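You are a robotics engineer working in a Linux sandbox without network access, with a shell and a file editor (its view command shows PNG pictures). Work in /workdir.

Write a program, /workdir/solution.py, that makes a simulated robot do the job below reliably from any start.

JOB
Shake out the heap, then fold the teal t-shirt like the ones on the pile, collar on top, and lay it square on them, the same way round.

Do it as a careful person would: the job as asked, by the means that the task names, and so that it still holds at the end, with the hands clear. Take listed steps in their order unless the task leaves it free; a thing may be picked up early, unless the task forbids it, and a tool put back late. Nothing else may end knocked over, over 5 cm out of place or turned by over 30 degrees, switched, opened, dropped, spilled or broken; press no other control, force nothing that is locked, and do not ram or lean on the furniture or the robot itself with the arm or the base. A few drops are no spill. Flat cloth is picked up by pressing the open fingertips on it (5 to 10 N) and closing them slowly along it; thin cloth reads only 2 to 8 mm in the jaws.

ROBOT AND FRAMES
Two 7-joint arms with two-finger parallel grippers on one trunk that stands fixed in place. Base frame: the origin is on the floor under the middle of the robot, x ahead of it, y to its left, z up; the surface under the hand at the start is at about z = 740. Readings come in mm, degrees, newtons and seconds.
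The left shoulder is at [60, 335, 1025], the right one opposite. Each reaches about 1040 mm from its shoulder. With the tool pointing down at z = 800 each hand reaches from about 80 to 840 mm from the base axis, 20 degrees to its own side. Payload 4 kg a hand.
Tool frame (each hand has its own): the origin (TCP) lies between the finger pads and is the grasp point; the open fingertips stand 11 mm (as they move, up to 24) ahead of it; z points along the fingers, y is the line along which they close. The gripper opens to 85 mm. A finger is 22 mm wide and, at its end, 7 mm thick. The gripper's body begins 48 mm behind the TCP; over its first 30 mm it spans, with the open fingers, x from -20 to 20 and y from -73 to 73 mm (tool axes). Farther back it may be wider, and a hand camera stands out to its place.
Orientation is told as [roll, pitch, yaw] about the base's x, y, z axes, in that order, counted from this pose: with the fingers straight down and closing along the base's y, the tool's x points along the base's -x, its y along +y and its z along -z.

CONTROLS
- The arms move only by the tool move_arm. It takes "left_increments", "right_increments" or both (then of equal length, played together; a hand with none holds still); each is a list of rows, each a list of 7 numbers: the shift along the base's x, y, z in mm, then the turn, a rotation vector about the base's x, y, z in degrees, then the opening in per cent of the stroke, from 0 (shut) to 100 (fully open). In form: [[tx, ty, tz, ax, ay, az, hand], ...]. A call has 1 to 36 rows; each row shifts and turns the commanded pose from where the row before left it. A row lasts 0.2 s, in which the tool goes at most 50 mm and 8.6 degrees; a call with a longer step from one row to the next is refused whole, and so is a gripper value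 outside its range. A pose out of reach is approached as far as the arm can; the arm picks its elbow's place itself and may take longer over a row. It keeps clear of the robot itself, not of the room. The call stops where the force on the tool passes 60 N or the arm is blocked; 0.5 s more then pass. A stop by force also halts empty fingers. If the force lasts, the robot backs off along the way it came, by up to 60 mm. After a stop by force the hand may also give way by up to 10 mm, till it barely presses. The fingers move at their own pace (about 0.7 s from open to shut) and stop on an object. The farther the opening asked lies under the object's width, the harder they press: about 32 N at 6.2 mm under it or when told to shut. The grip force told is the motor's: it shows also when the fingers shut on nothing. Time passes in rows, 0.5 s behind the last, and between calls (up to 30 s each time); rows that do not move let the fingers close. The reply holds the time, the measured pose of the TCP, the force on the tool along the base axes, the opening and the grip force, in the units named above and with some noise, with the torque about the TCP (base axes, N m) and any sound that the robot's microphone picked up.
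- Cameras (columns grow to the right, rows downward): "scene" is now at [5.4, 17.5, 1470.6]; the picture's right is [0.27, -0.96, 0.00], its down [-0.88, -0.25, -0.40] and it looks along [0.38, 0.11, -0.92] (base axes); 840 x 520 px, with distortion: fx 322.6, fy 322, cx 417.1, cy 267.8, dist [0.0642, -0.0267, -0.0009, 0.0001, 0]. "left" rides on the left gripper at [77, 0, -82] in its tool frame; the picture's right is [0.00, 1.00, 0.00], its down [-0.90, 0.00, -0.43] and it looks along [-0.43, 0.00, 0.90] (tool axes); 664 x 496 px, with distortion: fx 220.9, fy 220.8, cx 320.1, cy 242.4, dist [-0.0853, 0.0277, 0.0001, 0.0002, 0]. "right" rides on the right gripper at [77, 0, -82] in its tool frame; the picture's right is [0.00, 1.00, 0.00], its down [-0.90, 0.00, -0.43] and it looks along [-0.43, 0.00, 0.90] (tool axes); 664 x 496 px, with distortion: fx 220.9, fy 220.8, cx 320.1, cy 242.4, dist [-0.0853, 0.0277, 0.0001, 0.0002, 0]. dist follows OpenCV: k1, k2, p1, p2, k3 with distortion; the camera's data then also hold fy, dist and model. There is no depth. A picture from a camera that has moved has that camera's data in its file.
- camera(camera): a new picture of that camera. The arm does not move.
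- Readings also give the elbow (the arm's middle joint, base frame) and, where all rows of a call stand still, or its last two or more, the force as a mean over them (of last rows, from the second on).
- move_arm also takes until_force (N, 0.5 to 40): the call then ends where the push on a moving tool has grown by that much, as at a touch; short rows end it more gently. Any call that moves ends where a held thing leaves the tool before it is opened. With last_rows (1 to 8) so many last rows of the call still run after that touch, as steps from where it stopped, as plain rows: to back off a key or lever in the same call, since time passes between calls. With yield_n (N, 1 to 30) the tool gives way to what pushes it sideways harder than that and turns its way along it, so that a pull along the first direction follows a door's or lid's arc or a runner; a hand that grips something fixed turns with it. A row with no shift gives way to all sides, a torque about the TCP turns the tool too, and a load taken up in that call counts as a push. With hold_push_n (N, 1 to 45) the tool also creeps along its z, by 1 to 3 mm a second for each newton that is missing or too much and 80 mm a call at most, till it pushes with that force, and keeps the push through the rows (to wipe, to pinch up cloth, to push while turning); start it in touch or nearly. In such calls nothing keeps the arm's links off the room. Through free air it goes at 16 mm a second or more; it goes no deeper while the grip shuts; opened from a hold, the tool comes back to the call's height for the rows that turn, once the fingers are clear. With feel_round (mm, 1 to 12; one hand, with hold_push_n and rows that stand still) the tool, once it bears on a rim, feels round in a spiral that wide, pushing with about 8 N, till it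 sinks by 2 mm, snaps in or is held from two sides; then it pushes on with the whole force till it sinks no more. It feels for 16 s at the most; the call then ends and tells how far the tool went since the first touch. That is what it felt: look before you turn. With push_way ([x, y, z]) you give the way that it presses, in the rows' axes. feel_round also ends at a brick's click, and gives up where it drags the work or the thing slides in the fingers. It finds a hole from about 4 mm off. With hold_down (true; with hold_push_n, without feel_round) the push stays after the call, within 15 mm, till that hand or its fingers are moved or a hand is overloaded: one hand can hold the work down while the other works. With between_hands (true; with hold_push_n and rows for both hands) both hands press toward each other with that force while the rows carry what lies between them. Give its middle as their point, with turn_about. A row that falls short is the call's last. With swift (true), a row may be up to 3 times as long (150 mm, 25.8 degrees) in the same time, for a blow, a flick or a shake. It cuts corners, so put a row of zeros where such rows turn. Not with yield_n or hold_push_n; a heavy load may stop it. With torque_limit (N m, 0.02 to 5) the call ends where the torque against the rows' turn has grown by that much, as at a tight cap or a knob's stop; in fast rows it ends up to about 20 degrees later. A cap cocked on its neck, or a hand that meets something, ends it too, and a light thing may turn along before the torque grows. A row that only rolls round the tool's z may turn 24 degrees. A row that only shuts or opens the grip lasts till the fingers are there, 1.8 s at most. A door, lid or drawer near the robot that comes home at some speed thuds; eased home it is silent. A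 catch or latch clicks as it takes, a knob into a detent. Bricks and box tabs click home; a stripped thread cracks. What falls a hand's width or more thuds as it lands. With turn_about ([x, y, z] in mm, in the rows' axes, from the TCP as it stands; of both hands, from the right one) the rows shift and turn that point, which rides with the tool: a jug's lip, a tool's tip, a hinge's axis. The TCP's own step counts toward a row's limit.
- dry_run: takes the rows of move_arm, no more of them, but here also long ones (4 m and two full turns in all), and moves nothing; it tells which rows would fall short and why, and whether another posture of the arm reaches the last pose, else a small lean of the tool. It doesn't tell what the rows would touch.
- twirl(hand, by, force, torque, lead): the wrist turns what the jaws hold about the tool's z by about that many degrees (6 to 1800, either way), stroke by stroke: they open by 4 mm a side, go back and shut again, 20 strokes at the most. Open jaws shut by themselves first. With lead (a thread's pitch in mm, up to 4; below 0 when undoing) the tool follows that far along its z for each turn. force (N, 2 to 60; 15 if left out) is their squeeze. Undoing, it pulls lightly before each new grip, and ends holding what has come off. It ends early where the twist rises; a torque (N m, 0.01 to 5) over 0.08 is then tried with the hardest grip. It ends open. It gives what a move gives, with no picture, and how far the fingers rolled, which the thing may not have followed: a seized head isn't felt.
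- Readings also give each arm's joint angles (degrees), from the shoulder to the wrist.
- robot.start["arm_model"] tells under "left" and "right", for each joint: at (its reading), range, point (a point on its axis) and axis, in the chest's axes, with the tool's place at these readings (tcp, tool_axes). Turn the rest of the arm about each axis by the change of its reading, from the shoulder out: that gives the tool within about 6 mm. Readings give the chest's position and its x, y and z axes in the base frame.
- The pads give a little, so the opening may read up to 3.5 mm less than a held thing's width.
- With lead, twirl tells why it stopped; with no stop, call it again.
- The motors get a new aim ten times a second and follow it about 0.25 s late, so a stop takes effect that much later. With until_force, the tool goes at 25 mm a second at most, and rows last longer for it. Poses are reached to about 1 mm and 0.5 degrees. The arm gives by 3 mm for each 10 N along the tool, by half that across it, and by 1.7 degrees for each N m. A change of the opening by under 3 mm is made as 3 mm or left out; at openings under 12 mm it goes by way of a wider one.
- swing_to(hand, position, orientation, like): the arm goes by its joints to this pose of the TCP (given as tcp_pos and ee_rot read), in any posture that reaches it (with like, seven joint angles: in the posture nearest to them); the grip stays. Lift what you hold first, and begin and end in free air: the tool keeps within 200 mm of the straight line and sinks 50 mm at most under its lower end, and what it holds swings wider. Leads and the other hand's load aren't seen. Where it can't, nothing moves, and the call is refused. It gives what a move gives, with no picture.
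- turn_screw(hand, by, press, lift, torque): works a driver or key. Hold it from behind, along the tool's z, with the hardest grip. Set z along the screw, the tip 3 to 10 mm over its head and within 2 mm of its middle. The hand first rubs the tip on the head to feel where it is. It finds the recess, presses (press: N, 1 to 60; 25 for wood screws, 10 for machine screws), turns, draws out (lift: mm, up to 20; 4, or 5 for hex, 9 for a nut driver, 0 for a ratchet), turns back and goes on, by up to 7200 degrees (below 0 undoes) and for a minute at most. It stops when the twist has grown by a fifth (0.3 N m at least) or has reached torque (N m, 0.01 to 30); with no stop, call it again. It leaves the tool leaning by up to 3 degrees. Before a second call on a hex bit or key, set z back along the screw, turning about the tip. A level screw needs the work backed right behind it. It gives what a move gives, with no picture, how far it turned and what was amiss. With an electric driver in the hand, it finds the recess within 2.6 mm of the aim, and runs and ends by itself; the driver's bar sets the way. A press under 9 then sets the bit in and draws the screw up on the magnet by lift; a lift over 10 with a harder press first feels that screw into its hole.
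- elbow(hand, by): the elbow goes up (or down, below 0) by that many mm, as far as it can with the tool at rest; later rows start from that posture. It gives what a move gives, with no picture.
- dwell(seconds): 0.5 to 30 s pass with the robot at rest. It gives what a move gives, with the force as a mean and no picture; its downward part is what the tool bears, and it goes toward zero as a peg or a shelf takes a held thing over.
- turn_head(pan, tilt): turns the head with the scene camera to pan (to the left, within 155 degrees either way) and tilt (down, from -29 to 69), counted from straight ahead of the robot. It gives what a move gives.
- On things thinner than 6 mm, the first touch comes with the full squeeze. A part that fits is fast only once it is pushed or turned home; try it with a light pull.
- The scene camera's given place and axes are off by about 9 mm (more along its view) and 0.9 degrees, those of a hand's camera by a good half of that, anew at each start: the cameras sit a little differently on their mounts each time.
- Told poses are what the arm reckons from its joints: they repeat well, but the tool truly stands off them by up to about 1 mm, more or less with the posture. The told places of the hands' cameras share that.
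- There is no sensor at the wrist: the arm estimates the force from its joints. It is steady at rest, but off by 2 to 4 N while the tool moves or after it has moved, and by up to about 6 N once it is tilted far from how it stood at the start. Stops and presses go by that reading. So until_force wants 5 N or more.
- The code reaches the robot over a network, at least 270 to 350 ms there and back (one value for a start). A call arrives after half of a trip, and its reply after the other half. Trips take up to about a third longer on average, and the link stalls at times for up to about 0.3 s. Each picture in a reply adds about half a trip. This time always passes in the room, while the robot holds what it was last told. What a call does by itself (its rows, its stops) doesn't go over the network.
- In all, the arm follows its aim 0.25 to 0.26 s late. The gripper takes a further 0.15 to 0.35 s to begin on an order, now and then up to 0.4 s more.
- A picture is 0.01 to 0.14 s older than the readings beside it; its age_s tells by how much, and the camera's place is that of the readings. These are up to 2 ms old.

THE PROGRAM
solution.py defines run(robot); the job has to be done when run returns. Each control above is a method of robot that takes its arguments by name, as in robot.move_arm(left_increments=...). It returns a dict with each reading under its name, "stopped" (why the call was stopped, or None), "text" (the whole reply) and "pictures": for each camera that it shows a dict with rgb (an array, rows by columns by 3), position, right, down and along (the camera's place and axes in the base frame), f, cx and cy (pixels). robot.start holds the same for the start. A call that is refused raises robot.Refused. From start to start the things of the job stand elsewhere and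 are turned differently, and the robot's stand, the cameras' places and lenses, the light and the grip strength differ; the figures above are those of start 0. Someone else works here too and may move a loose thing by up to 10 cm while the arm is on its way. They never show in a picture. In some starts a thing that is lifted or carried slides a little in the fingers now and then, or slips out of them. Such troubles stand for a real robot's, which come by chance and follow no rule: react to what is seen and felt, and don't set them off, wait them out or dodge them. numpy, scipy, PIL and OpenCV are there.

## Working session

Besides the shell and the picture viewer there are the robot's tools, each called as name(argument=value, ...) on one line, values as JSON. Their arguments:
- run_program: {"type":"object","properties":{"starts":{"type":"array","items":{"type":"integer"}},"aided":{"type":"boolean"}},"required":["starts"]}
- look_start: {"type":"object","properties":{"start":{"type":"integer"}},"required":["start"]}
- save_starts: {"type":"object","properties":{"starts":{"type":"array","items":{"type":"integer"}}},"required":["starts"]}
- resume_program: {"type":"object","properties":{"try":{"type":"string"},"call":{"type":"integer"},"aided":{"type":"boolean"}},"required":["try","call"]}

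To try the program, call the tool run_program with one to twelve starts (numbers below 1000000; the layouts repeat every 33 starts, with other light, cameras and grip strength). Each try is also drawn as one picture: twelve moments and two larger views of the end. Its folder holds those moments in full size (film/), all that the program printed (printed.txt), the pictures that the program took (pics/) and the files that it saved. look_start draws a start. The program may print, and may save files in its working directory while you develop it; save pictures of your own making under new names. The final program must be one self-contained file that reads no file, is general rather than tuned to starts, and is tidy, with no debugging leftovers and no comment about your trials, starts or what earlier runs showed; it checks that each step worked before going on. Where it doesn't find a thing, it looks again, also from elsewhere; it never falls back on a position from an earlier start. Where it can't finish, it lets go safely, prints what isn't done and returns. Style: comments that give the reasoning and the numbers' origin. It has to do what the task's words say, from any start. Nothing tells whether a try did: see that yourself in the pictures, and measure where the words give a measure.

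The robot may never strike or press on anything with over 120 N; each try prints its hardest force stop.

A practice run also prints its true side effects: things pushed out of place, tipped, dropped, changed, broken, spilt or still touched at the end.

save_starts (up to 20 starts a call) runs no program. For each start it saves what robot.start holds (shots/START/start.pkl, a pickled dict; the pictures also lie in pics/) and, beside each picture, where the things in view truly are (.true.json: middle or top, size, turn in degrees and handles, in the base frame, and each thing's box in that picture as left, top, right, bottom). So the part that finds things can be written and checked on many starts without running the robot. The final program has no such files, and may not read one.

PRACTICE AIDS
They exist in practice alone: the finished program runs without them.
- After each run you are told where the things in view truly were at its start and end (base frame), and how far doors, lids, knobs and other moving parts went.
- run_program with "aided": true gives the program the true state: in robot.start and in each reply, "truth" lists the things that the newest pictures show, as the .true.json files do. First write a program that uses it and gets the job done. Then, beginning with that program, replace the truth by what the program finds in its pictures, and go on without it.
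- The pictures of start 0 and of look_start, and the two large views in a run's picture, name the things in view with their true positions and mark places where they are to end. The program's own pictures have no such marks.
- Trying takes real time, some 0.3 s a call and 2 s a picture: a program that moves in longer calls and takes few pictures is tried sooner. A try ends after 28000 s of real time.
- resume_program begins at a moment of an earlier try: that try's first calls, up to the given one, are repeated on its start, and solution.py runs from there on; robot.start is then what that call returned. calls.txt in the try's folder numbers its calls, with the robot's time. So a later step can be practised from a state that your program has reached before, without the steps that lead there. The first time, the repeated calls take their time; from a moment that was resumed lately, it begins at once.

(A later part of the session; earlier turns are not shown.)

```bash
cd /workdir && sed -n 420,840p solution.py
```

```text
        for step in steps:
            legs = {hand: (path[-1], self.within_reach(hand, step[hand]))
                    for hand, path in paths.items()}
            # A row may turn the tool by 8.6 degrees.
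            count = int(max(max(np.linalg.norm(b.tips - a.tips) / pace,
                                (abs(b.yaw - a.yaw) + np.linalg.norm(b.lean - a.lean)) / 8)
                            for a, b in legs.values())) + 1
            for hand, (a, b) in legs.items():
                paths[hand] += [between(a, b, k / count) for k in range(1, count + 1)]
        for begin in range(0, len(next(iter(paths.values()))) - 1, 36):     # rows of one call
            parts = {hand: path[begin:begin + 37] for hand, path in paths.items()}
            self.play({hand: list(map(row_between, part, part[1:]))
                       for hand, part in parts.items()})
            if self.last['stopped']:
                return self.move(steps[-1], pace=pace)
            for hand, part in parts.items():
                # A hand that has just pressed comes up to 7 mm short of a lift.
                if np.linalg.norm(self.pose(hand).tips - part[-1].tips) > 15:
                    raise Failed(f'the {hand} hand fell short of {np.round(part[-1].tips)}')

    def carry(self, *steps, pace=45, way_down=()):
        """Moves, and checks that the hands still have the cloth.  If one has lost it, the other
        lays it down through the steps of way_down."""
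        try:
            self.move(*steps, pace=pace)
            for hand in steps[0]:
                if not self.holds(hand):
                    raise Failed(f'the {hand} hand has lost the cloth')
        except Failed:
            if way_down:
                self.move(*way_down, pace=pace)
            raise

    def raise_elbows(self):
        """Over the line from shoulder to wrist an elbow is clear of the walls and of the view."""
        for hand in HANDS:
            self.last = self.robot.elbow(hand=hand, by=200)

    def parked(self, hand, yaw=None):
        """High enough to lie behind the table in the scene picture, and near enough to the
        middle for the camera to swing round."""
        return pose((500, SIDE[hand] * 190), TABLE + 300,
                    self.pose(hand).yaw if yaw is None else yaw, gap=AJAR)

    def park(self, turn=None):
        """Parks both hands; then turns each outward to the yaw of this size."""
        self.move({hand: self.parked(hand) for hand in HANDS})
        if turn is not None:
            self.move({hand: self.parked(hand, SIDE[hand] * turn) for hand in HANDS})
        self.raise_elbows()

    def approach(self, targets):
        """Comes to rest 55 mm over the targets.  A hand that crosses to the other side does so
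        low, under the other arm, while that one waits higher up."""
        hover = {hand: shifted(target, [0, 0, 55]) for hand, target in targets.items()}
        across = {hand: target for hand, target in hover.items() if crosses(hand, target)}
        waiting = {hand: shifted(target, [0, 0, 130]) for hand, target in hover.items()}
        self.move({**waiting, **{hand: shifted(target, [0, -target.tips[1] + SIDE[hand] * 60, 10])
                                 for hand, target in across.items()}})
        if across:
            self.move(across)
        self.move(hover)

    def withdraw(self):
        """Lifts both hands off the table and parks them: the way of approach, backward."""
        def at_least(hand, height):
            now = self.pose(hand)
            return shifted(now, [0, 0, max(0, TABLE + height - now.tips[2])])

        self.move({hand: at_least(hand, 60) for hand in HANDS})
        for hand in HANDS:
            now = self.pose(hand)
            if crosses(hand, now) and now.tips[2] < TABLE + 100:
                self.move({hand: shifted(now, [0, -now.tips[1] + SIDE[hand] * 60, 0])})
        self.move({hand: at_least(hand, 180) for hand in HANDS})
        self.park()

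    def take_posture(self, hand, like):
        """Brings a parked arm into the posture nearest to these joint angles."""
        self.last = self.robot.swing_to(
            hand=hand, position=behind_tips(self.parked(hand), TIPS).tolist(),
            orientation=[0, 0, 180], like=like)
        if self.last['stopped']:
            raise Blocked(f'the {hand} arm was stopped: {self.last["stopped"]}')

    def press(self, hands, force):
        """Sets the fingertips down; closing before they bear lets the cloth slip under them."""
        for _ in range(7):
            self.play({hand: [[0] * 6 + [100 * self.gap[hand] / STROKE]] * 4 for hand in hands},
                      hold_push_n=force)
            if all(self.last[hand + '_force'][2] > 0.65 * force for hand in hands):
                return
        raise Failed('the fingertips found no table to press on')

    def stroke(self, shifts, force):
        """Draws the pressed fingertips along the table, 6 mm a row; the cloth goes with them."""
        count = int(max(map(np.linalg.norm, shifts.values())) / 6) + 1
        self.play({hand: [[*by / count, 0, 0, 0, 0, 100 * self.gap[hand] / STROKE]] * count
                   for hand, by in shifts.items()}, hold_push_n=force)

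    def lift_off(self, hands):
        """Takes pressed fingertips off the cloth, one hand after the other."""
        for hand in hands:
            self.move({hand: shifted(self.pose(hand), [0, 0, 20])}, pace=11)

    def sweep_shut(self, inward, force):
        """Shuts slowly while each hand follows its outer finger, so that the inner finger
        stands still on the cloth and the outer one scoops up the edge with all its layers."""
        span = self.gap[next(iter(inward))]
        # Openings under 12 mm go by way of a wider one, so the last step is to shut.
        gaps = [*np.linspace(span, 15, int((span - 15) / 6) + 2), 3, 3, 3]
        self.play({hand: [[*way * (a - b) / 2, 0, 0, 0, 0, 100 * b / STROKE if b > 3 else 0]
                          for a, b in zip(gaps, gaps[1:])] for hand, way in inward.items()},
                  hold_push_n=force)

    def release(self, ways, gap=24, sweep=0):
        """Opens a little and draws off along the held edge, which so falls outward, then up.
        A thick edge stays hooked back until a finger has swept over it."""
        now = {hand: self.pose(hand)._replace(gap=gap) for hand in ways}
        self.move(now, now,
                  *[{hand: shifted(now[hand], [*way * along, up]) for hand, way in ways.items()}
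                    for along, up in ((sweep, 2), (sweep + 15, 15), (sweep + 20, 70))], pace=16)

    def open_in_place(self):
        self.robot.move_arm(**{hand + '_increments': [[0] * 6 + [50]] for hand in HANDS})


# ------------------------------------------------------------------ finding things

Table = namedtuple('Table', 'front back left right')
Pile = namedtuple('Pile', 'frame top width')
Shirt = namedtuple('Shirt', 'frame misfit mask face_up')

TILT = 52           # of the head: the whole table is then in the scene picture
ROUNDING = 8        # a pile shirt's outline is that of its rounded sides, this far under its top


class Scene:
    """Finds the table, the pile and the shirt, and notices when one of them is moved."""

    def __init__(self, robot, arms):
        self.robot, self.arms, self.eyes = robot, arms, Eyes(robot)
        self.table = self.pile = self.last_seen = None

    def survey(self):
        """Calibrates the cameras and finds the table and the pile."""
        self.robot.turn_head(pan=0, tilt=TILT)
        self.arms.park()
        for hand in HANDS:
            self.arms.take_posture(hand, ELBOW_UP)
        for _ in range(3):
            pictures = []
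            for turn in (180, 270, 90):
                self.arms.park(turn)
                pictures += [self.eyes.take(hand) for hand in HANDS]
            picture, teal = self.sight('teal', CLOTH)
            # A heap's outline lies at no one height and would mislead the calibration.
            heap = solid(teal).sum() < 0.75 * cv2.contourArea(np.float32(OPEN_SHIRT))
            if heap or self.eyes.calibrate(picture, pictures):
                break
        self.find_pile()
        self.find_table(picture)

    def sight(self, colour, height):
        """A scene picture that shows a shirt of this colour, and the colour's mask.  If the
        first picture shows none, the head looks from either side."""
        for pan in (None, -25, 25, 0):
            if pan is not None:
                self.robot.turn_head(pan=pan, tilt=TILT)
            picture = self.eyes.take('scene')
            mask = getattr(self.eyes.view(picture, height), colour)
            if solid(mask).sum() > 10000:       # a quarter of a folded shirt
                return picture, mask
        raise Failed(f'no {colour} t-shirt is in sight')

    def over(self, point):
        """A picture from the right hand, its camera nearly over the point, its fingers aside."""
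        self.arms.move({'right': pose(point + [-30, 30], TABLE + 260, -180, gap=AJAR)})
        picture = self.eyes.take('right')
        self.arms.park()
        return picture

    def find_pile(self):
        """Finds the top shirt from afar and from above; the two lines of sight give its height."""
        for _ in range(3):
            height = TABLE + 35
            afar, pink = self.sight('pink', height)
            above = self.over(middle_of(solid(pink)))
            pictures, middles, slopes = (afar, above), [], []
            for picture in pictures:
                middles.append(middle_of(solid(self.eyes.view(picture, height).pink)))
                sight = np.array([*middles[-1], height]) - self.eyes.camera(picture).position
                slopes.append(sight[:2] / sight[2])
            apart, spread = middles[0] - middles[1], slopes[0] - slopes[1]
            rise = -(apart @ spread) / (spread @ spread)
            height += rise
            mask = solid(self.eyes.view(above, height).pink)
            frame, misfit = fit_outline(mask, FOLDED_SHIRT, range(0, 360, 30))
            self.pile = Pile(frame, height + ROUNDING, breadth(frame.to_own(points_of(mask))[:, 1]))
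            # Had the pile been moved between the two pictures, the first would show it elsewhere.
            if misfit < 25 and abs(rise) < 25 + self.eyes.doubt and self.pile_stands(afar):
                return
        raise Failed('what is pink on the table does not look like a folded shirt')

    def find_table(self, picture):
        """Finds the table's four edges, three of which are walls that the hands must avoid."""
        def among(values, chosen):
            if not chosen.any():
                raise Failed('an edge of the table is not in the picture')
            return values[chosen]

        view = self.eyes.view(picture, TABLE)
        top = view.bare | solid(view.teal)
        middle = self.pile.frame.origin[1]
        xs, ys = np.arange(CELLS[1]) + CORNER[0], np.arange(CELLS[0]) + CORNER[1]
        # Dark wood stands behind the table and left of it.  A table that takes the shirt and
        # two hands is at least 550 mm deep.
        back = among(xs, top[np.abs(ys) < 300].mean(axis=0) > 0.6)[-1]
        deep, before = (xs > back - 500) & (xs < back - 50), xs < back - 550
        left = among(ys, (top[:, deep].mean(axis=1) < 0.4) & (ys > 0))[0]
        # The front is the last step up in brightness, coming from the robot.
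        light = np.median(view.light[(ys > middle) & (ys < left)], axis=0)
        rise = ndimage.gaussian_filter1d(light, 3, order=1)
        front = among(xs, before & (rise > min(0.025, 0.5 * among(rise, before).max())))[-1] - 4
        # The wall on the right has the table's colour, but a dark seam lies between them.
        # It is looked for beyond the pile, whose corners reach 125 mm from its middle.
        light = np.median(view.light[:, (xs > front) & (xs < back)], axis=1)
        seam = ndimage.gaussian_filter1d(light, 12) - ndimage.gaussian_filter1d(light, 2)
        beside = (ys < middle - 125) & (ys > middle - 300) & (ys > CORNER[1] + 30)
        right, doubt = among(ys, beside)[seam[beside].argmax()], self.eyes.doubt
        self.table = Table(front, back - doubt, left - doubt, right + doubt)

    def lean_off_walls(self, points, yaw, lean=(0, 0)):
        """The lean, enlarged where a hand at one of these points would come within 15 mm of a
        wall.  90 mm up, its camera stands out by 92 mm and its body by up to 60."""
        lean = np.array(lean, float)
        for way, wall in ((0, self.table.back), (90, self.table.left), (-90, -self.table.right)):
            room = wall - 15 - np.max(np.dot(points, unit(way)))
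            corner = [max(-92 * unit(yaw) @ unit(way), 60), -90]
            if corner[0] > room:
                needed = next((angle for angle in range(40) if unit(angle) @ corner <= room), 40)
                lean += max(0, needed - lean @ unit(way)) * unit(way)
        return lean

    def pile_outline(self):
        return self.pile.frame.to_base(FOLDED_SHIRT)

    def pile_stands(self, picture):
        """Whether the pile is where it was; if not, its new place is noted.  Arms may hide a part
        of it, but once moved it shows beyond the 14 mm that its sides add to its outline."""
        pink = solid(self.eyes.view(picture, self.pile.top - ROUNDING).pink)
        if (pink & ~grown(painted(self.pile_outline()), 14 + self.eyes.doubt)).sum() < 300:
            return True
        angles = self.pile.frame.angle + np.arange(-60, 61, 20)
        frame, misfit = fit_outline(pink, FOLDED_SHIRT, angles)
        if misfit < 25:
            print('The pile was moved.')
            self.pile = self.pile._replace(frame=frame)
        return False

    def find_shirt(self, shape=OPEN_SHIRT, angles=range(0, 360, 20), height=CLOTH):
        """The shirt as it lies now, with the shape fitted to its outline at this height."""
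        picture, teal = self.sight('teal', height)
        self.pile_stands(picture)
        self.last_seen, mask = (teal, height), solid(teal)
        # Only the front has a print, a hole of 32 square cm in the teal.
        return Shirt(*fit_outline(mask, shape, angles), mask, (mask & ~teal).sum() > 1000)

    def expect(self, what, shape, tolerance, height=CLOTH):
        """The shirt, which has to lie face down with its collar near and have this shape."""
        shirt = self.find_shirt(shape, (170, 180, 190), height)
        if shirt.misfit > tolerance:
            raise Failed(f'the shirt strays {shirt.misfit:.0f} mm from the outline of {what}')
        return shirt

    def undisturbed(self):
        """Whether shirt and pile, as far as the arms leave them in view, lie as last seen."""
        picture, (before, height) = self.eyes.take('scene'), self.last_seen
        strayed = self.eyes.view(picture, height).teal & ~grown(before, 7)
        return strayed.sum() < 150 and self.pile_stands(picture)

    def check_on_pile(self):
        """Measures the laid shirt against the pile by the 25 mm that a neat fold may be off."""
        picture = self.over(self.pile.frame.origin)
        view = self.eyes.view(picture, self.pile.top + 20)      # half way up the packet
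        mask = solid(view.teal)
        if (mask & ~view.teal).sum() < 1000:
            raise Failed('the shirt does not lie face up on the pile')
        # Seen from here the packet hides some 15 mm more than it covers, which leaves 10 of 25.
        if solid(view.pink).sum() > 10 * self.pile.width:
            raise Failed('the shirt does not cover the pile')
        edge = self.pile.frame.to_own(outline(mask))
        beyond = np.array([edge.max(axis=0) - FOLDED_SHIRT.max(axis=0),
                           FOLDED_SHIRT.min(axis=0) - edge.min(axis=0)])
        off = max(np.abs(beyond).max(), np.abs(beyond.sum(axis=0)).max())
        if off > 25:
            raise Failed(f'the shirt is {off:.0f} mm off the edges or the size of the pile')
        return off


# ------------------------------------------------------------------ choosing grips

# point: on the cloth's edge.  inward: the way onto the cloth.  depth: how far on it the inner
# finger stands.  turn: about the size of the hand's yaw.  level: what the fingers come down to.
Grip = namedtuple('Grip', 'point inward depth turn lean level', defaults=[(0, 0), TABLE])


def edge_point(mask, near, inward):
    """Where a finger (22 mm wide) that comes along inward past near first meets the cloth."""
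    line = Frame(np.asarray(near, float), heading(inward))
    along, across = np.meshgrid(np.arange(-45, 46), np.arange(-10, 11), indexing='ij')
    met = mask[cells(line.to_base(np.stack([along, across], axis=-1)))].mean(axis=1) > 0.3
    if met[0] or not met.any():
        raise Failed(f'there is no edge of the shirt near {np.round(near)}')
    return line.to_base([met.argmax() - 45, 0])


def corner_point(shirt, near, toward):
    """The outline's outermost point toward a direction, about near; all in the shirt's axes."""
    edge = shirt.frame.to_own(outline(shirt.mask))
    edge = edge[np.linalg.norm(edge - near, axis=1) < 45]
    if not len(edge):
        raise Failed('a corner of the shirt is not where its outline says')
    reach = edge @ toward
    return edge[reach > reach.max() - 2].mean(axis=0)


def farthest_apart(points):
    """The two of the points that lie farthest apart, the left one first."""
    pair = points[list(np.unravel_index(cdist(points, points).argmax(), 2 * [len(points)]))]
    return pair[np.argsort(-pair[:, 1])]


def extent(shirt):
    return np.linalg.norm(np.subtract(*farthest_apart(outline(shirt.mask)[::3])))


def by_shoulders(shirt):
    """The shirt's frame if its shoulders show, else None.  Lying flat, they fit within 6 mm."""
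    if shirt.misfit < OPEN:
        return shirt.frame
    frame, misfit = fit_part(shirt.mask, (365, -220), (365, 220))
    return frame if misfit < 6 else None


def by_hem(shirt):
    """The same for the hem, whose corners curl a little more."""
    frame, misfit = fit_part(shirt.mask, (130, HEM_CORNER[1]), (130, -HEM_CORNER[1]))
    return frame if misfit < 9 else None


def shoulder_grips(shirt):
    frame, grips = by_shoulders(shirt) or shirt.frame, {}
    for hand in HANDS:
        side = SIDE[hand] * np.sign(unit(frame.angle)[0])
        inward = -unit(frame.angle + side * SLOPE)
        near = frame.to_base(np.multiply(SHOULDER, [1, side]))
        turn = 90 + SIDE[hand] * nearest_turn(frame.angle, 0, 180)
        grips[hand] = Grip(edge_point(shirt.mask, near, inward), inward, 24, turn)
    return grips


def hem_grips(shirt):
    """Slantwise on the hem's corners, where front and back are sewn together."""
    shirt, grips = shirt._replace(frame=by_hem(shirt) or shirt.frame), {}
    for hand in HANDS:
        side = SIDE[hand] * np.sign(unit(shirt.frame.angle)[0])
        corner = corner_point(shirt, np.multiply(HEM_CORNER, [1, side]), [-1, side])
        inward = unit(shirt.frame.angle - side * 45)
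        grips[hand] = Grip(shirt.frame.to_base(corner), inward, 32, 100)
    return grips


def tip_grip(shirt, tip):
    """On a point that stands out of the outline, closing toward the cloth next to it."""
    cloth = points_of(shirt.mask)
    nearby = cloth[np.linalg.norm(cloth - tip, axis=1) < 50].mean(axis=0)
    return Grip(tip, unit(heading(nearby - tip)), 32, 180)


# The hem's side folds spring open while the packet hangs.  So that they stay hidden under the
# collar's half, the creases slant inward by this angle: 12 mm from the sleeve's tip to the hem.
TAPER = 2


def folded_outline(half, folds):
    """The shirt's outline after so many folds: left side and right side in to half, hem up."""
    u, v = dense(OPEN_SHIRT).T
    if folds == 3:
        u = np.maximum(u, NECK[0] / 2)
    crease = half - np.tan(np.radians(TAPER)) * (SLEEVE_TIP[0] - u)
    for side in (-1, 1)[:folds]:
        v = side * np.minimum(side * v, crease)
    return np.c_[u, v]


# ------------------------------------------------------------------ the job

STEPS = ('shaking out', 'folding the left side', 'folding the right side', 'folding the hem',
         'laying on the pile')
# After so many folds: what the shirt is called, and how high its outline lies.
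FOLDED = (('a shirt that lies flat', CLOTH), ('a shirt with one side folded in', CLOTH),
          ('a strip', CLOTH + 4), ('a packet', CLOTH + 8))


class Job:
    def __init__(self, robot):
        self.arms = Arms(robot)
        self.scene = Scene(robot, self.arms)
        self.step = 0       # the one of STEPS that is under way

    def work(self):
        """Whatever goes amiss, the shirt is let go and the job taken up from how it then lies."""
        self.scene.survey()
        actions = (self.shake_out, self.fold_left, self.fold_right, self.fold_hem, self.lay_on_pile)
        blocked_before = False
        for rounds_left in reversed(range(8)):
            try:
                for self.step in range(self.step, len(STEPS)):
                    actions[self.step]()
                off = self.scene.check_on_pile()
```

```bash
cd /workdir && sed -n 840,1240p solution.py
```

```text
                off = self.scene.check_on_pile()
                print(f'The shirt lies folded on the pile, within {off:.0f} mm of edges and size.')
                return
            except (Failed, Blocked) as why:
                if not rounds_left or (blocked_before and isinstance(why, Blocked)):
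                    raise
                blocked_before |= isinstance(why, Blocked)
                self.let_go()
                self.step = self.step_shown()
                print(f'As {why}, going on with {STEPS[self.step]}.')

    def step_shown(self):
        """A flap that slips mostly falls back or into place, and the outline tells which.  A shirt
        that shows neither is shaken out afresh."""
        if self.step:
            for folds in range(self.step - 1, min(self.step + 1, len(FOLDED))):
                with suppress(Failed):
                    if not self.folded(folds, 20).face_up:
                        return folds + 1
        return 0

    @property
    def half(self):
        """Half the width to fold to.  The side folds open a little when the packet is lifted."""
        return self.scene.pile.width / 2 - 2

    def folded(self, folds, tolerance):
        """The shirt, which has to show so many folds."""
        what, height = FOLDED[folds]
        return self.scene.expect(what, folded_outline(self.half, folds), tolerance, height)

    def let_go(self):
        """Lowers what the hands hold onto free table, opens them and parks them."""
        now = {hand: self.arms.pose(hand) for hand in HANDS}
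        holding = [now[hand].tips for hand in HANDS if self.arms.holds(hand)]
        if holding:
            x, y, z = np.mean(holding, axis=0)
            ways = [(0, 0, TABLE + 25 - z)]
            if z > TABLE + 200 or y < self.scene.pile_outline()[:, 1].max():
                # Clear of the pile, then down along a slope, so that the cloth lies drawn out.
                high, aside = max(0, TABLE + 290 - z), -np.mean([p.tips[1] for p in now.values()])
                ways = [(0, 0, high), (600 - x, aside, high), (400 - x, aside, TABLE + 25 - z)]
            steps = [{hand: shifted(now[hand], way) for hand in HANDS} for way in ways]
            with suppress(Failed):      # cloth that slips out on the way is let go as well
                self.arms.move(*steps, pace=30)
        self.arms.release({hand: np.zeros(2) for hand in HANDS}, gap=AJAR)
        self.arms.withdraw()

    # -------------------------------------------------------------- gripping

    def set_down(self, targets, force, watch=True):
        """Presses the fingertips on the cloth; returns False if it was seen to move meanwhile."""
        self.arms.approach(targets)
        if watch and not self.scene.undisturbed():
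            return False
        self.arms.move(targets)
        self.arms.press(targets, force)
        return not watch or self.scene.undisturbed()

    def pinch(self, grips, force=7, margin=14, watch=True):
        """Takes hold of the cloth's edge, the outer finger beginning margin before it.

        Returns whether all hands hold; if not, they are open again.
        """
        span, down = max(grip.depth for grip in grips.values()) + margin, {}
        for hand, grip in grips.items():
            yaw = nearest_turn(heading(grip.inward) - 90, SIDE[hand] * grip.turn, 180)
            middle = grip.point + grip.inward * (grip.depth - span / 2)
            lean = self.scene.lean_off_walls([middle], yaw, grip.lean)
            down[hand] = pose(middle, grip.level + 7, yaw, lean, span)
        if not self.set_down(down, force, watch):
            return False
        self.arms.sweep_shut({hand: grip.inward for hand, grip in grips.items()}, force)
        if all(map(self.arms.holds, grips)):
            return True
        self.arms.release({hand: -grip.inward for hand, grip in grips.items()})
        return False

    def take_hold(self, look, choose_grips, **options):
        """Looks, chooses the grips and pinches, until all hands hold."""
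        for misses in range(4):
            shirt = look()
            # Where the edge's place is in doubt, each miss is followed by a grip farther in.
            farther = misses * self.scene.eyes.doubt / 2
            grips = {hand: grip._replace(point=grip.point + farther * grip.inward)
                     for hand, grip in choose_grips(shirt).items()}
            if self.pinch(grips, **options):
                return shirt, grips
            print('The shirt was moved or the fingers missed it; looking again.')
            self.arms.withdraw()
        raise Failed('the fingers do not get hold of the shirt')

    def free_edge(self, shirt):
        """The points of the shirt's outline at which a hand has room."""
        edge, table = outline(shirt.mask)[::3], self.scene.table
        edge = edge[np.all((edge > (table.front + 40, table.right + 90))
                           & (edge < (table.back - 60, table.left - 60)), axis=1)]
        if not len(edge):
            raise Failed('the shirt lies where the hands have no room')
        return edge

    def end_grips(self, shirt):
        ends = farthest_apart(self.free_edge(shirt))
        return {hand: tip_grip(shirt, end) for hand, end in zip(HANDS, ends)}

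    def single_grip(self, shirt):
        """On the shirt's left end.  A compact heap is so tall that only the side toward the
        camera shows where it truly is."""
        edge, middle = self.free_edge(shirt), middle_of(shirt.mask)
        tip = farthest_apart(edge)[0]
        if extent(shirt) < 330:
            away = edge @ unit(heading(middle))
            tip = edge[(np.linalg.norm(edge - middle, axis=1) - 0.6 * away).argmax()]
        # Fingers that open 46 mm may come down on the pile.
        on_pile = grown(painted(self.scene.pile_outline()), 30)[cells(tip)]
        grip = tip_grip(shirt, tip)._replace(level=self.scene.pile.top if on_pile else TABLE)
        return {'left' if tip[1] > -100 else 'right': grip}

    # -------------------------------------------------------------- shaking out

    def shake_out(self):
        """Leaves the shirt smooth and face down, its collar near.

        Hung from any point, a shirt's lowest point is a hem corner or a sleeve; hung from that,
        it is the opposite one.  Hung from both, it mostly lays its shoulders or its hem flat.
        """
        hung_by = None
        for _ in range(16):
            self.arms.park(90)
            shirt = self.scene.find_shirt()
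            # Hung by its hem, the shirt lies open but for its sleeves, which stand out by 95 mm.
            spread = shirt.misfit < (100 if hung_by == 'hem' else OPEN)
            # Hung by the shoulders, it lands face down only if it now lies face up with the
            # collar far or face down with the collar near.  One hand swaps its left and right.
            backward = spread and shirt.face_up != (abs(shirt.frame.angle) < 90)
            if hung_by == 'shoulders' and spread and not backward:
                if self.scene.eyes.doubt:       # at first it was a heap
                    self.scene.survey()
                return self.smooth()
            if hung_by != 'shoulders' and not backward and (spread or by_shoulders(shirt)):
                # The held edges are turned toward the robot: the collar flops that way and so
                # lands face down too.  4 mm more on each side takes the sag out of flat cloth;
                # shoulders that come out of a heap lie gathered by another 10.
                hung_by = 'shoulders'
                self.hang(shoulder_grips, turn=90 - SLOPE, wider=4 if shirt.misfit < 15 else 14)
            elif hung_by != 'hem' and not backward and by_hem(shirt):
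                hung_by = 'hem'
                self.hang(hem_grips, turn=90, wider=2, scale=1.18)      # it hangs 430 mm, not 365
            elif hung_by == 'one hand' and extent(shirt) > 450:
                # Hem corner and sleeve lie 545 mm apart, less what curls at either end.
                hung_by = 'ends'
                self.hang(self.end_grips, turn=180, wider=-8)
            else:
                hung_by = 'one hand'
                self.draw_out()
        raise Failed('the heap does not come open')

    def draw_out(self):
        """Shakes the shirt in one hand and lays it slantwise, its lowest point far on the left."""
        (hand,) = self.take_hold(self.scene.find_shirt, self.single_grip, watch=False)[1]
        table, other = self.scene.table, OTHER[hand]
        begin = np.array([table.back - 70, table.left - 100 if hand == 'left' else 40])
        end = np.array([table.front + 170, -100])

        def at(part, height):
            return {hand: pose(begin + part * (end - begin), TABLE + height, SIDE[hand] * 135)}

        # The left hand has less room to step aside, for the cabinet; the right one may first
        # have to lift the shirt over the pile.
        aside, up = (-200, 60) if hand == 'left' else (60, 260)
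        self.arms.move({other: shifted(self.arms.parked(other), [0, aside, 0])})
        self.arms.carry({hand: shifted(self.arms.pose(hand), [0, 0, up])}, pace=30)
        self.arms.carry(at(0.25, 570), at(0.2, 540), at(0.25, 570), at(0, 560))
        self.arms.carry(at(0, 520), at(0.32, 410), at(0.6, 280), at(0.8, 150), at(0.95, 50),
                        at(1, 15), pace=35)
        self.arms.release({hand: unit(heading(end - begin))})
        self.arms.withdraw()

    def hang(self, choose_grips, turn, wider, scale=1):
        """Lifts the shirt with both hands, shakes it and draws it down toward the robot."""
        self.take_hold(self.scene.find_shirt, choose_grips)
        held, table = {hand: self.arms.pose(hand) for hand in HANDS}, self.scene.table
        across = held['left'].tips - held['right'].tips
        half = np.linalg.norm(across) / 2 + wider
        yaw = {hand: nearest_turn(SIDE[hand] * turn, now.yaw + 90 - heading(across), 180)
               for hand, now in held.items()}
        # As near the middle as leaves room for a finger between the sleeve and the pile,
        # and for a hand between the other sleeve and the cabinet.
        middle = min(max(0, self.scene.pile_outline()[:, 1].max() + SLEEVE_TIP[1] + 40),
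                     table.left - SLEEVE_TIP[1] - 80)

        def at(from_wall, height, lean=0):
            return {hand: pose((table.back - scale * from_wall, middle + SIDE[hand] * half),
                               TABLE + scale * height, yaw[hand], (lean, 0)) for hand in HANDS}

        self.arms.carry({hand: shifted(now, [0, 0, 40]) for hand, now in held.items()}, pace=21)
        # It hangs 365 mm below the fingers.  They point ahead, or the wrists would be out of reach.
        self.arms.carry(at(255, 440, 30), *[at(225, 410, 30), at(255, 440, 30)] * 2)
        # The hem touches down before the wall.  From there the hands stay so far from it that
        # the cloth is just taut and draws the hem along by some 6 cm, which smooths it.
        self.arms.carry(at(62, 395, 42), at(62, 372, 42), at(112, 340, 36), at(175, 300, 28),
                        at(274, 240, 15), pace=30)
        self.arms.carry(at(337, 180, 8), at(402, 110), at(450, 40), at(470, 10), pace=28)
        self.arms.release({hand: np.array([-0.3, 0]) for hand in HANDS})
        self.arms.withdraw()

    def smooth(self):
        """The part above the grips flops over while the shirt hangs and lands with a pleat behind
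        it.  One hand holds the hem down while the other draws that pleat out at the neck; then
        both stroke the shoulders toward the robot and a little apart."""
        self.arms.park(180)
        # What three pulls leave of the slack is no pleat, but wrinkles from the heap.
        for allowed in (7, 7, 7, 20, 20, 20):
            shirt = self.scene.expect('an open shirt', OPEN_SHIRT, OPEN)
            way = unit(shirt.frame.angle)
            hem = edge_point(shirt.mask, shirt.frame.origin, way)
            neck = edge_point(shirt.mask, shirt.frame.to_base(NECK) - 10 * way, -way)
            slack = NECK[0] - (neck - hem) @ way
            if slack > allowed:
                targets = {'left': pose(hem + 70 * way, TABLE + 6, 180, (12, 0), 66),
                           'right': pose(neck - 30 * way, TABLE + 6, -180, gap=66)}
                # The knit gives a little; stretched much further it rises in wrinkles lengthwise.
                shifts = {'left': 0 * way, 'right': (slack + 6) * way}
            else:
                shoulders = {hand: shirt.frame.to_base([420, -SIDE[hand] * 115]) for hand in HANDS}
                targets = {hand: pose(edge_point(shirt.mask, near, -way) - 34 * way,
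                                      TABLE + 8, SIDE[hand] * 180, gap=50)
                           for hand, near in shoulders.items()}
                # This also brings the hem to where both hands reach it with upright fingers.
                travel = max(15, hem[0] - (self.scene.table.back - 142))
                shifts = {hand: travel * way + (0, SIDE[hand] * 5) for hand in HANDS}
            stroked = self.set_down(targets, 6)
            if stroked:
                self.arms.stroke(shifts, 6)
                self.arms.lift_off(HANDS)
            self.arms.withdraw()
            if stroked and slack <= allowed:
                return
        raise Failed('the shirt does not lie smooth')

    # -------------------------------------------------------------- folding

    def fold_left(self):
        # The sleeve's seam makes a wide bend that takes up 13 mm more cloth than the hem's.
        self.fold_side('left', self.half + 1, self.half + 14)

    def fold_right(self):
        # The second sleeve lies on the first, so it sags and opens its fold by about as much
        # while the packet hangs.  Its hem keeps better than the first and needs less slant.
        self.fold_side('right', self.half + 5, self.half + 3)

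    def fold_side(self, far, hem_crease, sleeve_crease):
        """Folds one side in.  The hand of that side takes the hem's corner, the other the sleeve;
        each swings about a crease that passes the sleeve this far from the middle."""
        near = OTHER[far]
        side = -SIDE[far]       # with the collar near, v runs to the robot's right

        def look():
            # The near arm crosses under the far one, whose elbow makes room for it.
            self.arms.park(180)
            self.arms.take_posture(far, ELBOW_OUT)
            return self.folded(0 if far == 'left' else 1, 30)

        def ends(shirt):
            inward = unit(shirt.frame.angle - side * (90 - TAPER))
            hem = corner_point(shirt, np.multiply(HEM_CORNER, [1, side]), [-1, side])
            tip = corner_point(shirt, np.multiply(SLEEVE_TIP, [1, side]), [0, side])
            # The whole width of the finger is to be on the cloth; the sleeve's tip is pointed.
            return {far: Grip(edge_point(shirt.mask, shirt.frame.to_base(hem + [18, 0]), inward),
                              inward, 22, 180, (15, 0)),
                    near: Grip(shirt.frame.to_base(tip), inward, 30, 180)}

        shirt, grips = self.take_hold(look, ends)
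        crease = {far: hem_crease, near: sleeve_crease}
        held = {hand: self.arms.pose(hand) for hand in grips}

        def swung(angle):
            """On an ellipse, so that the flap stays slack and does not lift the rest.  The fingers
            tip toward the crease, as the flap hangs from them."""
            step = {}
            for hand, now in held.items():
                (cosine, sine), inward = unit(angle), grips[hand].inward
                on_crease = shirt.frame.to_base([SLEEVE_TIP[0], side * crease[hand]])
                radius = (on_crease - now.tips[:2]) @ inward
                tipped = min(angle / 3, 25 if hand == near else 15)
                step[hand] = pose(now.tips[:2] + inward * radius * (1 - cosine),
                                  TABLE + 7 + 11 * angle / 180 + 0.75 * radius * sine, now.yaw,
                                  grips[hand].lean - inward * tipped)
            return step

        self.arms.carry(*map(swung, range(15, 91, 15)), way_down=[swung(30), swung(0)])
        self.arms.carry(*map(swung, range(105, 181, 15)), way_down=[swung(150), swung(180)])
        self.arms.release({hand: grip.inward for hand, grip in grips.items()})
        self.arms.withdraw()

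    def fold_hem(self):
        """Folds the hem up to just short of the neck, where it stays hidden."""
        depth = 38      # the hem's four layers need a deep grip

        def hem(shirt):
            inward, across = shirt.frame.axes
            # The hands stand as near each other as their bodies allow, leaning apart.  Leaning
            # ahead keeps the outer finger on the table while the inner one is on the cloth.
            near = {hand: shirt.frame.to_base([0, -SIDE[hand] * 56]) for hand in HANDS}
            return {hand: Grip(edge_point(shirt.mask, near[hand], inward), inward, depth, 270,
                               6 * SIDE[hand] * across + 8 * inward, TABLE + 3) for hand in HANDS}

        self.arms.park(270)
        shirt, grips = self.take_hold(lambda: self.folded(2, 25), hem, force=9, margin=16)
        way = unit(shirt.frame.angle)
        neck = edge_point(shirt.mask, shirt.frame.to_base(NECK), -way)
        held = {hand: self.arms.pose(hand) for hand in HANDS}
        # The hem lands past the fingers by the grip's depth; 11 mm short of the neck, it makes
        # the packet as long as those on the pile.
        length = (neck - (held['left'].tips + held['right'].tips)[:2] / 2) @ way - depth - 11

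        def swung(part):
            """Low enough for the strip to stay slack; it ends above the folded sleeves."""
            gone = part * length
            height = 7 + 21 * part + min(1.2 * gone, 0.34 * length, length - gone)
            return {hand: pose(now.tips[:2] + way * gone, TABLE + height, now.yaw, grips[hand].lean)
                    for hand, now in held.items()}

        self.arms.carry(*map(swung, (0.05, 0.285, 0.5)), pace=30, way_down=[swung(0.05), swung(0)])
        self.arms.carry(*map(swung, (0.66, 1)), pace=30, way_down=[swung(1)])
        self.arms.release({hand: way for hand in HANDS}, sweep=45)
        self.arms.withdraw()

    # -------------------------------------------------------------- laying on the pile

    def lay_on_pile(self):
        """Lifts the packet by its fold, which holds all its layers, and draws it onto the pile."""
        scene, fold = self.scene, NECK[0] / 2

        def fold_grips(shirt):
            inward = unit(shirt.frame.angle)
            near = {hand: shirt.frame.to_base([fold, -SIDE[hand] * 62]) for hand in HANDS}
            edges = {hand: edge_point(shirt.mask, near[hand], inward) for hand in HANDS}
            # Grips on a line square to the packet let it hang straight.
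            middle = (edges['left'] + edges['right']) / 2
            return {hand: Grip(edge + inward * ((middle - edge) @ inward), inward, 34, 270,
                               5 * inward) for hand, edge in edges.items()}

        shirt, _ = self.take_hold(lambda: self.folded(3, 25), fold_grips, force=9, margin=18)
        left, right = [self.arms.pose(hand).tips[:2] for hand in HANDS]
        start = Frame((left + right) / 2, nearest_turn(shirt.frame.angle + 180, 0))
        half = np.linalg.norm(left - right) / 2
        along = start.to_own(points_of(shirt.mask))[:, 0]
        hanging, length = -along.min(), np.ptp(along)

        def at(frame, u, z, v=0, lean=(0, 0)):
            return {hand: pose(frame.to_base([u, v + SIDE[hand] * half]), z,
                               frame.angle + SIDE[hand] * 270, lean) for hand in HANDS}

        def over_pile(part, height):
            """The hands after this part of their way along the pile.  The collar is set down
            12 mm too far and drawn home, so that it trails and does not curl under."""
            frame = scene.pile.frame
            lean = scene.lean_off_walls(frame.to_base([[130, -half], [-140, -half]]), yaw=-270)
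            # The collar hangs aside the way the fingers point: by 4 mm as the left hand leans
            # to reach so far, and by 0.4 mm more for each degree that both lean to the wall.
            aside = (4 - 0.4 * lean[1]) * (1 - part)
            u = length / 2 + 12 - part * (hanging + 12)
            return at(frame, u, scene.pile.top + height, aside, lean)

        lift = [at(start, u, TABLE + z) for u, z in ((-5, 40), (-25, 100), (-70, 190), (-70, 290))]
        back = [*lift[::-1], at(start, 0, TABLE + 15)]
        self.arms.carry(*lift[:2], pace=30, way_down=back[3:])
        self.arms.carry(lift[2], pace=30, way_down=back[2:])
        for _ in range(4):
            # Once with the whole pile in view, and again at the last moment.
            self.arms.carry(lift[3], pace=30, way_down=back)
            scene.pile_stands(scene.eyes.take('scene'))
            self.arms.carry(over_pile(-0.05, hanging + 50), over_pile(-0.05, hanging + 20),
                            pace=35, way_down=back)
            if scene.pile_stands(scene.eyes.take('scene')):
                break
        else:
            raise Failed('the pile does not stay in one place')
        # On an arc that keeps the packet just taut; it is 20 mm thick at the fold.
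        self.arms.carry(over_pile(0.1, hanging - 16), over_pile(0.525, 0.6 * hanging), pace=20)
        self.arms.carry(over_pile(0.875, 48), over_pile(1, 20), pace=20)
        nearer = -unit(scene.pile.frame.angle)
        self.arms.release({hand: nearer for hand in HANDS}, gap=AJAR, sweep=30)
        self.arms.withdraw()


def run(robot):
    job = Job(robot)
    try:
        job.work()
    except (Failed, Blocked, robot.Refused) as why:
        print(f'Not done: {", ".join(STEPS[job.step:])}; {why}.')
        try:
            job.let_go()
        except (Failed, Blocked, robot.Refused):
            job.arms.open_in_place()
```

```bash
cd /workdir/dev && cat mk_r1.py build.py; echo ------; cat r1.py; ls src; ls ../runs | tail -5; ls ../runs/062* | head -20
```

```text
import pickle,sys
cases=dict(a.split('=') for a in sys.argv[1:])
M={tuple(round(v) for v in pickle.load(open(f'/workdir/shots/{s}/start.pkl','rb'))['left_tcp_pos']):c for s,c in cases.items()}
assert len(M)==len(cases)
open('/workdir/dev/r1.py','w').write(f'M={M!r}\n'+open('/workdir/dev/heap0.py').read()+'''
case=min(M.items(),key=lambda kv:np.abs(np.subtract(kv[0],spy.start['left_tcp_pos'])).sum())[1]; print('case',case)
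del j.scene.survey
_move=Arms.move; N={}
def move(a,*steps,**k):
    if _sys._getframe(1).f_code.co_name=='carry' and case.count(':')==3:
        name=_sys._getframe(2).f_code.co_name; N[name]=N.get(name,0)+1
        st,n,part,hand=case.split(':')
        if st==name and int(n)==N[name]:
            _move(a,*steps[:int(part)],**k)
            log('== slip'); hs=HANDS if hand=='both' else [hand]
            a.play({h:[[0]*6+[50]]*6 for h in hs}); a.play({h:[[0,0,10,0,0,0,50]]*2+[[0]*6+[0]]*6 for h in hs})
            raise Failed('a slip was forced')
    _move(a,*steps,**k)
Arms.move=move
if case=='check':
    _check=Scene.check_on_pile
    def check(s):
        Scene.check_on_pile=_check; raise Failed('forced')
    Scene.check_on_pile=check
if case=='heap':
    make_heap(j); j.scene=Scene(spy,j.arms)
else:
    _survey=Scene.survey
    def survey(s): Scene.survey=_survey
    Scene.survey=survey
j.work()
''')
"""build.py final | build.py [from=RUN call=N] [first=K] [last=K] [script=FILE]"""
import sys,glob,pickle
src=''.join(open(p).read() for p in sorted(glob.glob('/workdir/dev/src/*.py')))
if sys.argv[1:]!=['final']:
    A=dict(a.split('=') for a in sys.argv[1:]); C={k:int(A[k]) for k in('most','call') if k in A}
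    if 'from' in A: C['state']=pickle.load(open(f"/workdir/runs/{A[chr(102)+chr(114)+chr(111)+chr(109)]}/state.pkl",'rb'))
    if 'script' in A: C['script']=open(A['script']).read()
    src+=f'\nCFG={C!r}\n'+open('/workdir/dev/wrap.py').read()
open('/workdir/solution.py','w').write(src); compile(src,'s','exec')
------
M={(500, 213, 1050): 'heap', (497, 219, 1003): 'heap', (440, 132, 1068): 'heap', (447, 111, 1046): 'heap', (518, 166, 1036): 'hang:2:1:right'}
def make_heap(j):
    rs=np.random.RandomState(int(abs(spy.start['left_tcp_pos'][0])*10))
    j.arms.park(180); sh=j.scene.find_shirt(); uv=[rs.uniform(60,380),rs.uniform(-110,110)]; p=sh.frame.to_base(uv); h='left' if p[1]>0 else 'right'
    j.pinch({h:Grip(p,unit(rs.uniform(50,130)),36,180)})
    now=j.arms.pose(h); j.arms.move({h:shifted(now,[0,0,60])},pace=21)
    j.arms.move({OTHER[h]:shifted(j.arms.parked(OTHER[h]),[0,-SIDE[h]*150,0])})
    xy=(rs.uniform(450,560),rs.uniform(-60,80)); j.arms.move({h:pose(xy,TABLE+480,now.yaw)},{h:pose(xy,TABLE+300,now.yaw+rs.uniform(-60,60))},{h:pose(xy,TABLE+150,now.yaw)})
    j.arms.release({h:np.zeros(2)},gap=50); j.arms.withdraw(); log('== heap at call',spy.n)

case=min(M.items(),key=lambda kv:np.abs(np.subtract(kv[0],spy.start['left_tcp_pos'])).sum())[1]; print('case',case)
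del j.scene.survey
_move=Arms.move; N={}
def move(a,*steps,**k):
    if _sys._getframe(1).f_code.co_name=='carry' and case.count(':')==3:
        name=_sys._getframe(2).f_code.co_name; N[name]=N.get(name,0)+1
        st,n,part,hand=case.split(':')
        if st==name and int(n)==N[name]:
            _move(a,*steps[:int(part)],**k)
            log('== slip'); hs=HANDS if hand=='both' else [hand]
            a.play({h:[[0]*6+[50]]*6 for h in hs}); a.play({h:[[0,0,10,0,0,0,50]]*2+[[0]*6+[0]]*6 for h in hs})
            raise Failed('a slip was forced')
    _move(a,*steps,**k)
Arms.move=move
if case=='check':
    _check=Scene.check_on_pile
    def check(s):
        Scene.check_on_pile=_check; raise Failed('forced')
    Scene.check_on_pile=check
if case=='heap':
    make_heap(j); j.scene=Scene(spy,j.arms)
else:
    _survey=Scene.survey
    def survey(s): Scene.survey=_survey
    Scene.survey=survey
j.work()
a_head.py
b_eyes.py
c_arms.py
d_scene.py
e_job.py
063_start2055
063_start2056
063_start2057
063_start2058
063_start2059
../runs/062_start120:
calls.txt
film
film.png
log.txt
pics
printed.txt
solution.py
state.pkl

../runs/062_start128:
calls.txt
film
film.png
log.txt
pics
printed.txt
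solution.py
state.pkl
```

```bash
cd /workdir/dev && ls -d ../runs/062_* ../runs/061_* && for d in ../runs/062_*; do echo "== $d"; tail -4 $d/printed.txt; wc -l < $d/calls.txt; done; cat wrap.py; grep -n "^CFG" ../runs/062_start120/solution.py | cut -c1-60
```

```text
../runs/061_start120
../runs/061_start121
../runs/061_start122
../runs/061_start123
../runs/061_start124
../runs/061_start125
../runs/061_start126
../runs/061_start127
../runs/062_start120
../runs/062_start128
../runs/062_start129
../runs/062_start130
../runs/062_start131
== ../runs/062_start120
The shirt was moved or the fingers missed it; looking again.
The shirt was moved or the fingers missed it; looking again.
The shirt was moved or the fingers missed it; looking again.
Not done: Failed('the fingers do not get hold of the shirt')
634
== ../runs/062_start128
case heap
As the heap does not come open, going on with shaking out.
Not done: Enough()
751
== ../runs/062_start129
case heap
As there is no edge of the shirt near [ 645. -162.], going on with shaking out.
As there is no edge of the shirt near [ 649. -142.], going on with shaking out.
Not done: Enough()
751
== ../runs/062_start130
The shirt was moved or the fingers missed it; looking again.
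As the cloth has slipped out of the fingers, going on with shaking out.
As a move was stopped: stopped in row 3 (left hand): the force on the tool passed its limit at 60 N (the readings are from after the stop); the commanded pose is now the measured one, going on with shaking out.
Not done: Blocked('a move was stopped: stopped in row 3 (left hand): the force on the tool passed its limit at 60 N (the readings are from after the stop); the commanded pose is now the measured one')
736
== ../runs/062_start131
case hang:2:1:right
As a slip was forced, going on with shaking out.
As the shirt strays 31 mm from the outline of a shirt that lies flat, going on with shaking out.
The shirt lies folded on the pile, within 10 mm of edges and size.
502


# ======================================================= practice wrapper
import time as _time, pickle as _pickle, traceback as _tb, sys as _sys
_LOG=open('log.txt','w'); _T0=_time.time()
def log(*a): print(*a,file=_LOG,flush=True)
def _r(x,n=0): 
    x=np.round(np.array(x,float),n); return (x if n else x.astype(int)).tolist()
class Enough(Exception): pass
class Spy:
    over=False
    def __init__(s,robot): s._r=robot; s.start=robot.start; s.Refused=robot.Refused; s.truth=None; s.n=CFG.get('call',0); s.minel=0
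    def __getattr__(s,name):
        f=getattr(s._r,name)
        def call(**kw):
            fr=_sys._getframe(1); st=[]
            while fr and len(st)<5:
                if fr.f_code.co_name not in('play','<lambda>','<listcomp>','<dictcomp>','wrapped'): st.append(fr.f_code.co_name)
                fr=fr.f_back
            if s.n-CFG.get('call',0)>=CFG.get('most',330) and not(s.over and name=='camera'): s.over=True; raise Enough()
            l=f(**kw); s.n+=1
            if l.get('truth'): s.truth={t['name']:t for t in l['truth']}
            head=f"#{s.n} {l.get('clock',0):.0f}s {_time.time()-_T0:.0f}r {name} {'<'.join(st[:3])} {kw.get('camera','')} {l.get('stopped') or ''}"
            if name=='camera':
                t=(s.truth or {}).get('teal t-shirt') if l.get('truth') else None
                log(head,*([[_r(c) for c in t['own_corners']],'neck',_r(t['neck']),'c',_r(t['centre']),'top',t['top_z'],'open',t['lies_open']] if t else []))
            else:
                log(head,*[f"\n    {h[0]} p{_r(l[h+'_tcp_pos'])} r{_r(l[h+'_ee_rot'])} f{_r(l[h+'_force'])} gap{l[h+'_finger_gap']} gf{l[h+'_grasp_force']:.0f} j{_r(l[h+'_joint angles'])} el{_r(l[h+'_elbow'])}" for h in HANDS if name!='move_arm' or h+'_increments' in kw])
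                s.minel=min(s.minel,l['right_elbow'][1]) if s.n>8 else 0
            return l
        return call
def _hook(cls,name,after):
    f=getattr(cls,name)
    def wrapped(self,*a,**k):
        r=f(self,*a,**k); after(self,r,*a); return r
    setattr(cls,name,wrapped)
def _both(*a): print(*a); log(*a)
_hook(Scene,'find_shirt',lambda j,r,*a:log(f'   shirt {_r(r.frame.origin)} {r.frame.angle:.1f} misfit {r.misfit:.0f} area {r.mask.sum()} up {r.face_up}'))
_hook(Eyes,'calibrate',lambda e,r,*a:log(f'   calib {r}',{k:_r(v,1) for k,v in e.error.items()}))
def _state(j,*a):
    p=j.pile; t=(j.robot.truth or {}).get('folded pink t-shirt')
    log(f'pile {_r(p.frame.origin)} a{p.frame.angle:.1f} top{p.top:.0f} w{p.width:.0f} table {_r(j.table)}', f"true {_r(t['centre'])} {t['yaw']+90}" if t else '')
    _pickle.dump(dict(error={k:v.tolist() for k,v in j.eyes.error.items()},tint={k:list(map(float,v)) for k,v in j.eyes.tint.items()},table=list(map(float,j.table)),
        pile=[p.frame.origin.tolist(),float(p.frame.angle),float(p.top),float(p.width)]),open('state.pkl','wb'))
_hook(Scene,'survey',_state)
for _n in('draw_out','smooth','fold_side','fold_hem','lay_on_pile','let_go'):
    _hook(Job,_n,lambda j,r,*a,_n=_n:log(f'== {_n} done at call {j.arms.robot.n}, {j.arms.last["clock"]:.0f}s, {_time.time()-_T0:.0f}r'))
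_hang=Job.hang
def _h(j,choose,*a,**k):
    log('== hang by',choose.__name__); _hang(j,choose,*a,**k)
Job.hang=_h
_print=print
def print(*a,**k):
    _print(*a,**k)
    if not k: _print('!!',*a,file=_LOG,flush=True)
def _both(*a): print(*a)
_run=run
def run(robot):
    spy=Spy(robot)
    if 'state' in CFG:
        def survey(c):
            S=CFG['state']; c.eyes.error={k:np.array(v) for k,v in S['error'].items()}; c.eyes.tint=S['tint']; c.table=Table(*S['table'])
            c.pile=Pile(Frame(np.array(S['pile'][0]),S['pile'][1]),*S['pile'][2:]); _state(c)
        Scene.survey=survey
    if 'script' in CFG:
        j=Job(spy); j.scene.survey(); j.scene.survey=lambda:0; G=globals(); G.update(j=j,spy=spy)
        try: exec(CFG['script'],G)
        except (Failed,Blocked,robot.Refused,Enough) as why: print('Not done:',repr(why)); log(_tb.format_exc())
    else:
        try: _run(spy)
        except Enough: print('practice limit on calls reached')
    spy.camera(camera='scene'); log('right elbow min y',spy.minel)
1236:CFG={'most': 750, 'script': "M={(500, 213, 1050): 'heap
```

```bash
cd /workdir/dev && python3 mk_r1.py 120=heap 128=heap 129=heap 130=heap && python3 build.py script=r1.py most=750; for s in 120 128 129 130; do tail -30 ../runs/062_start$s/log.txt | grep -E "^#" | tail -1; done
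```

```text
#634 0s 2030r camera run<<module><_run_code scene 
#751 0s 4603r camera run<<module><_run_code scene 
#751 0s 4010r camera run<<module><_run_code scene 
#736 0s 3813r camera run<<module><_run_code scene 
```

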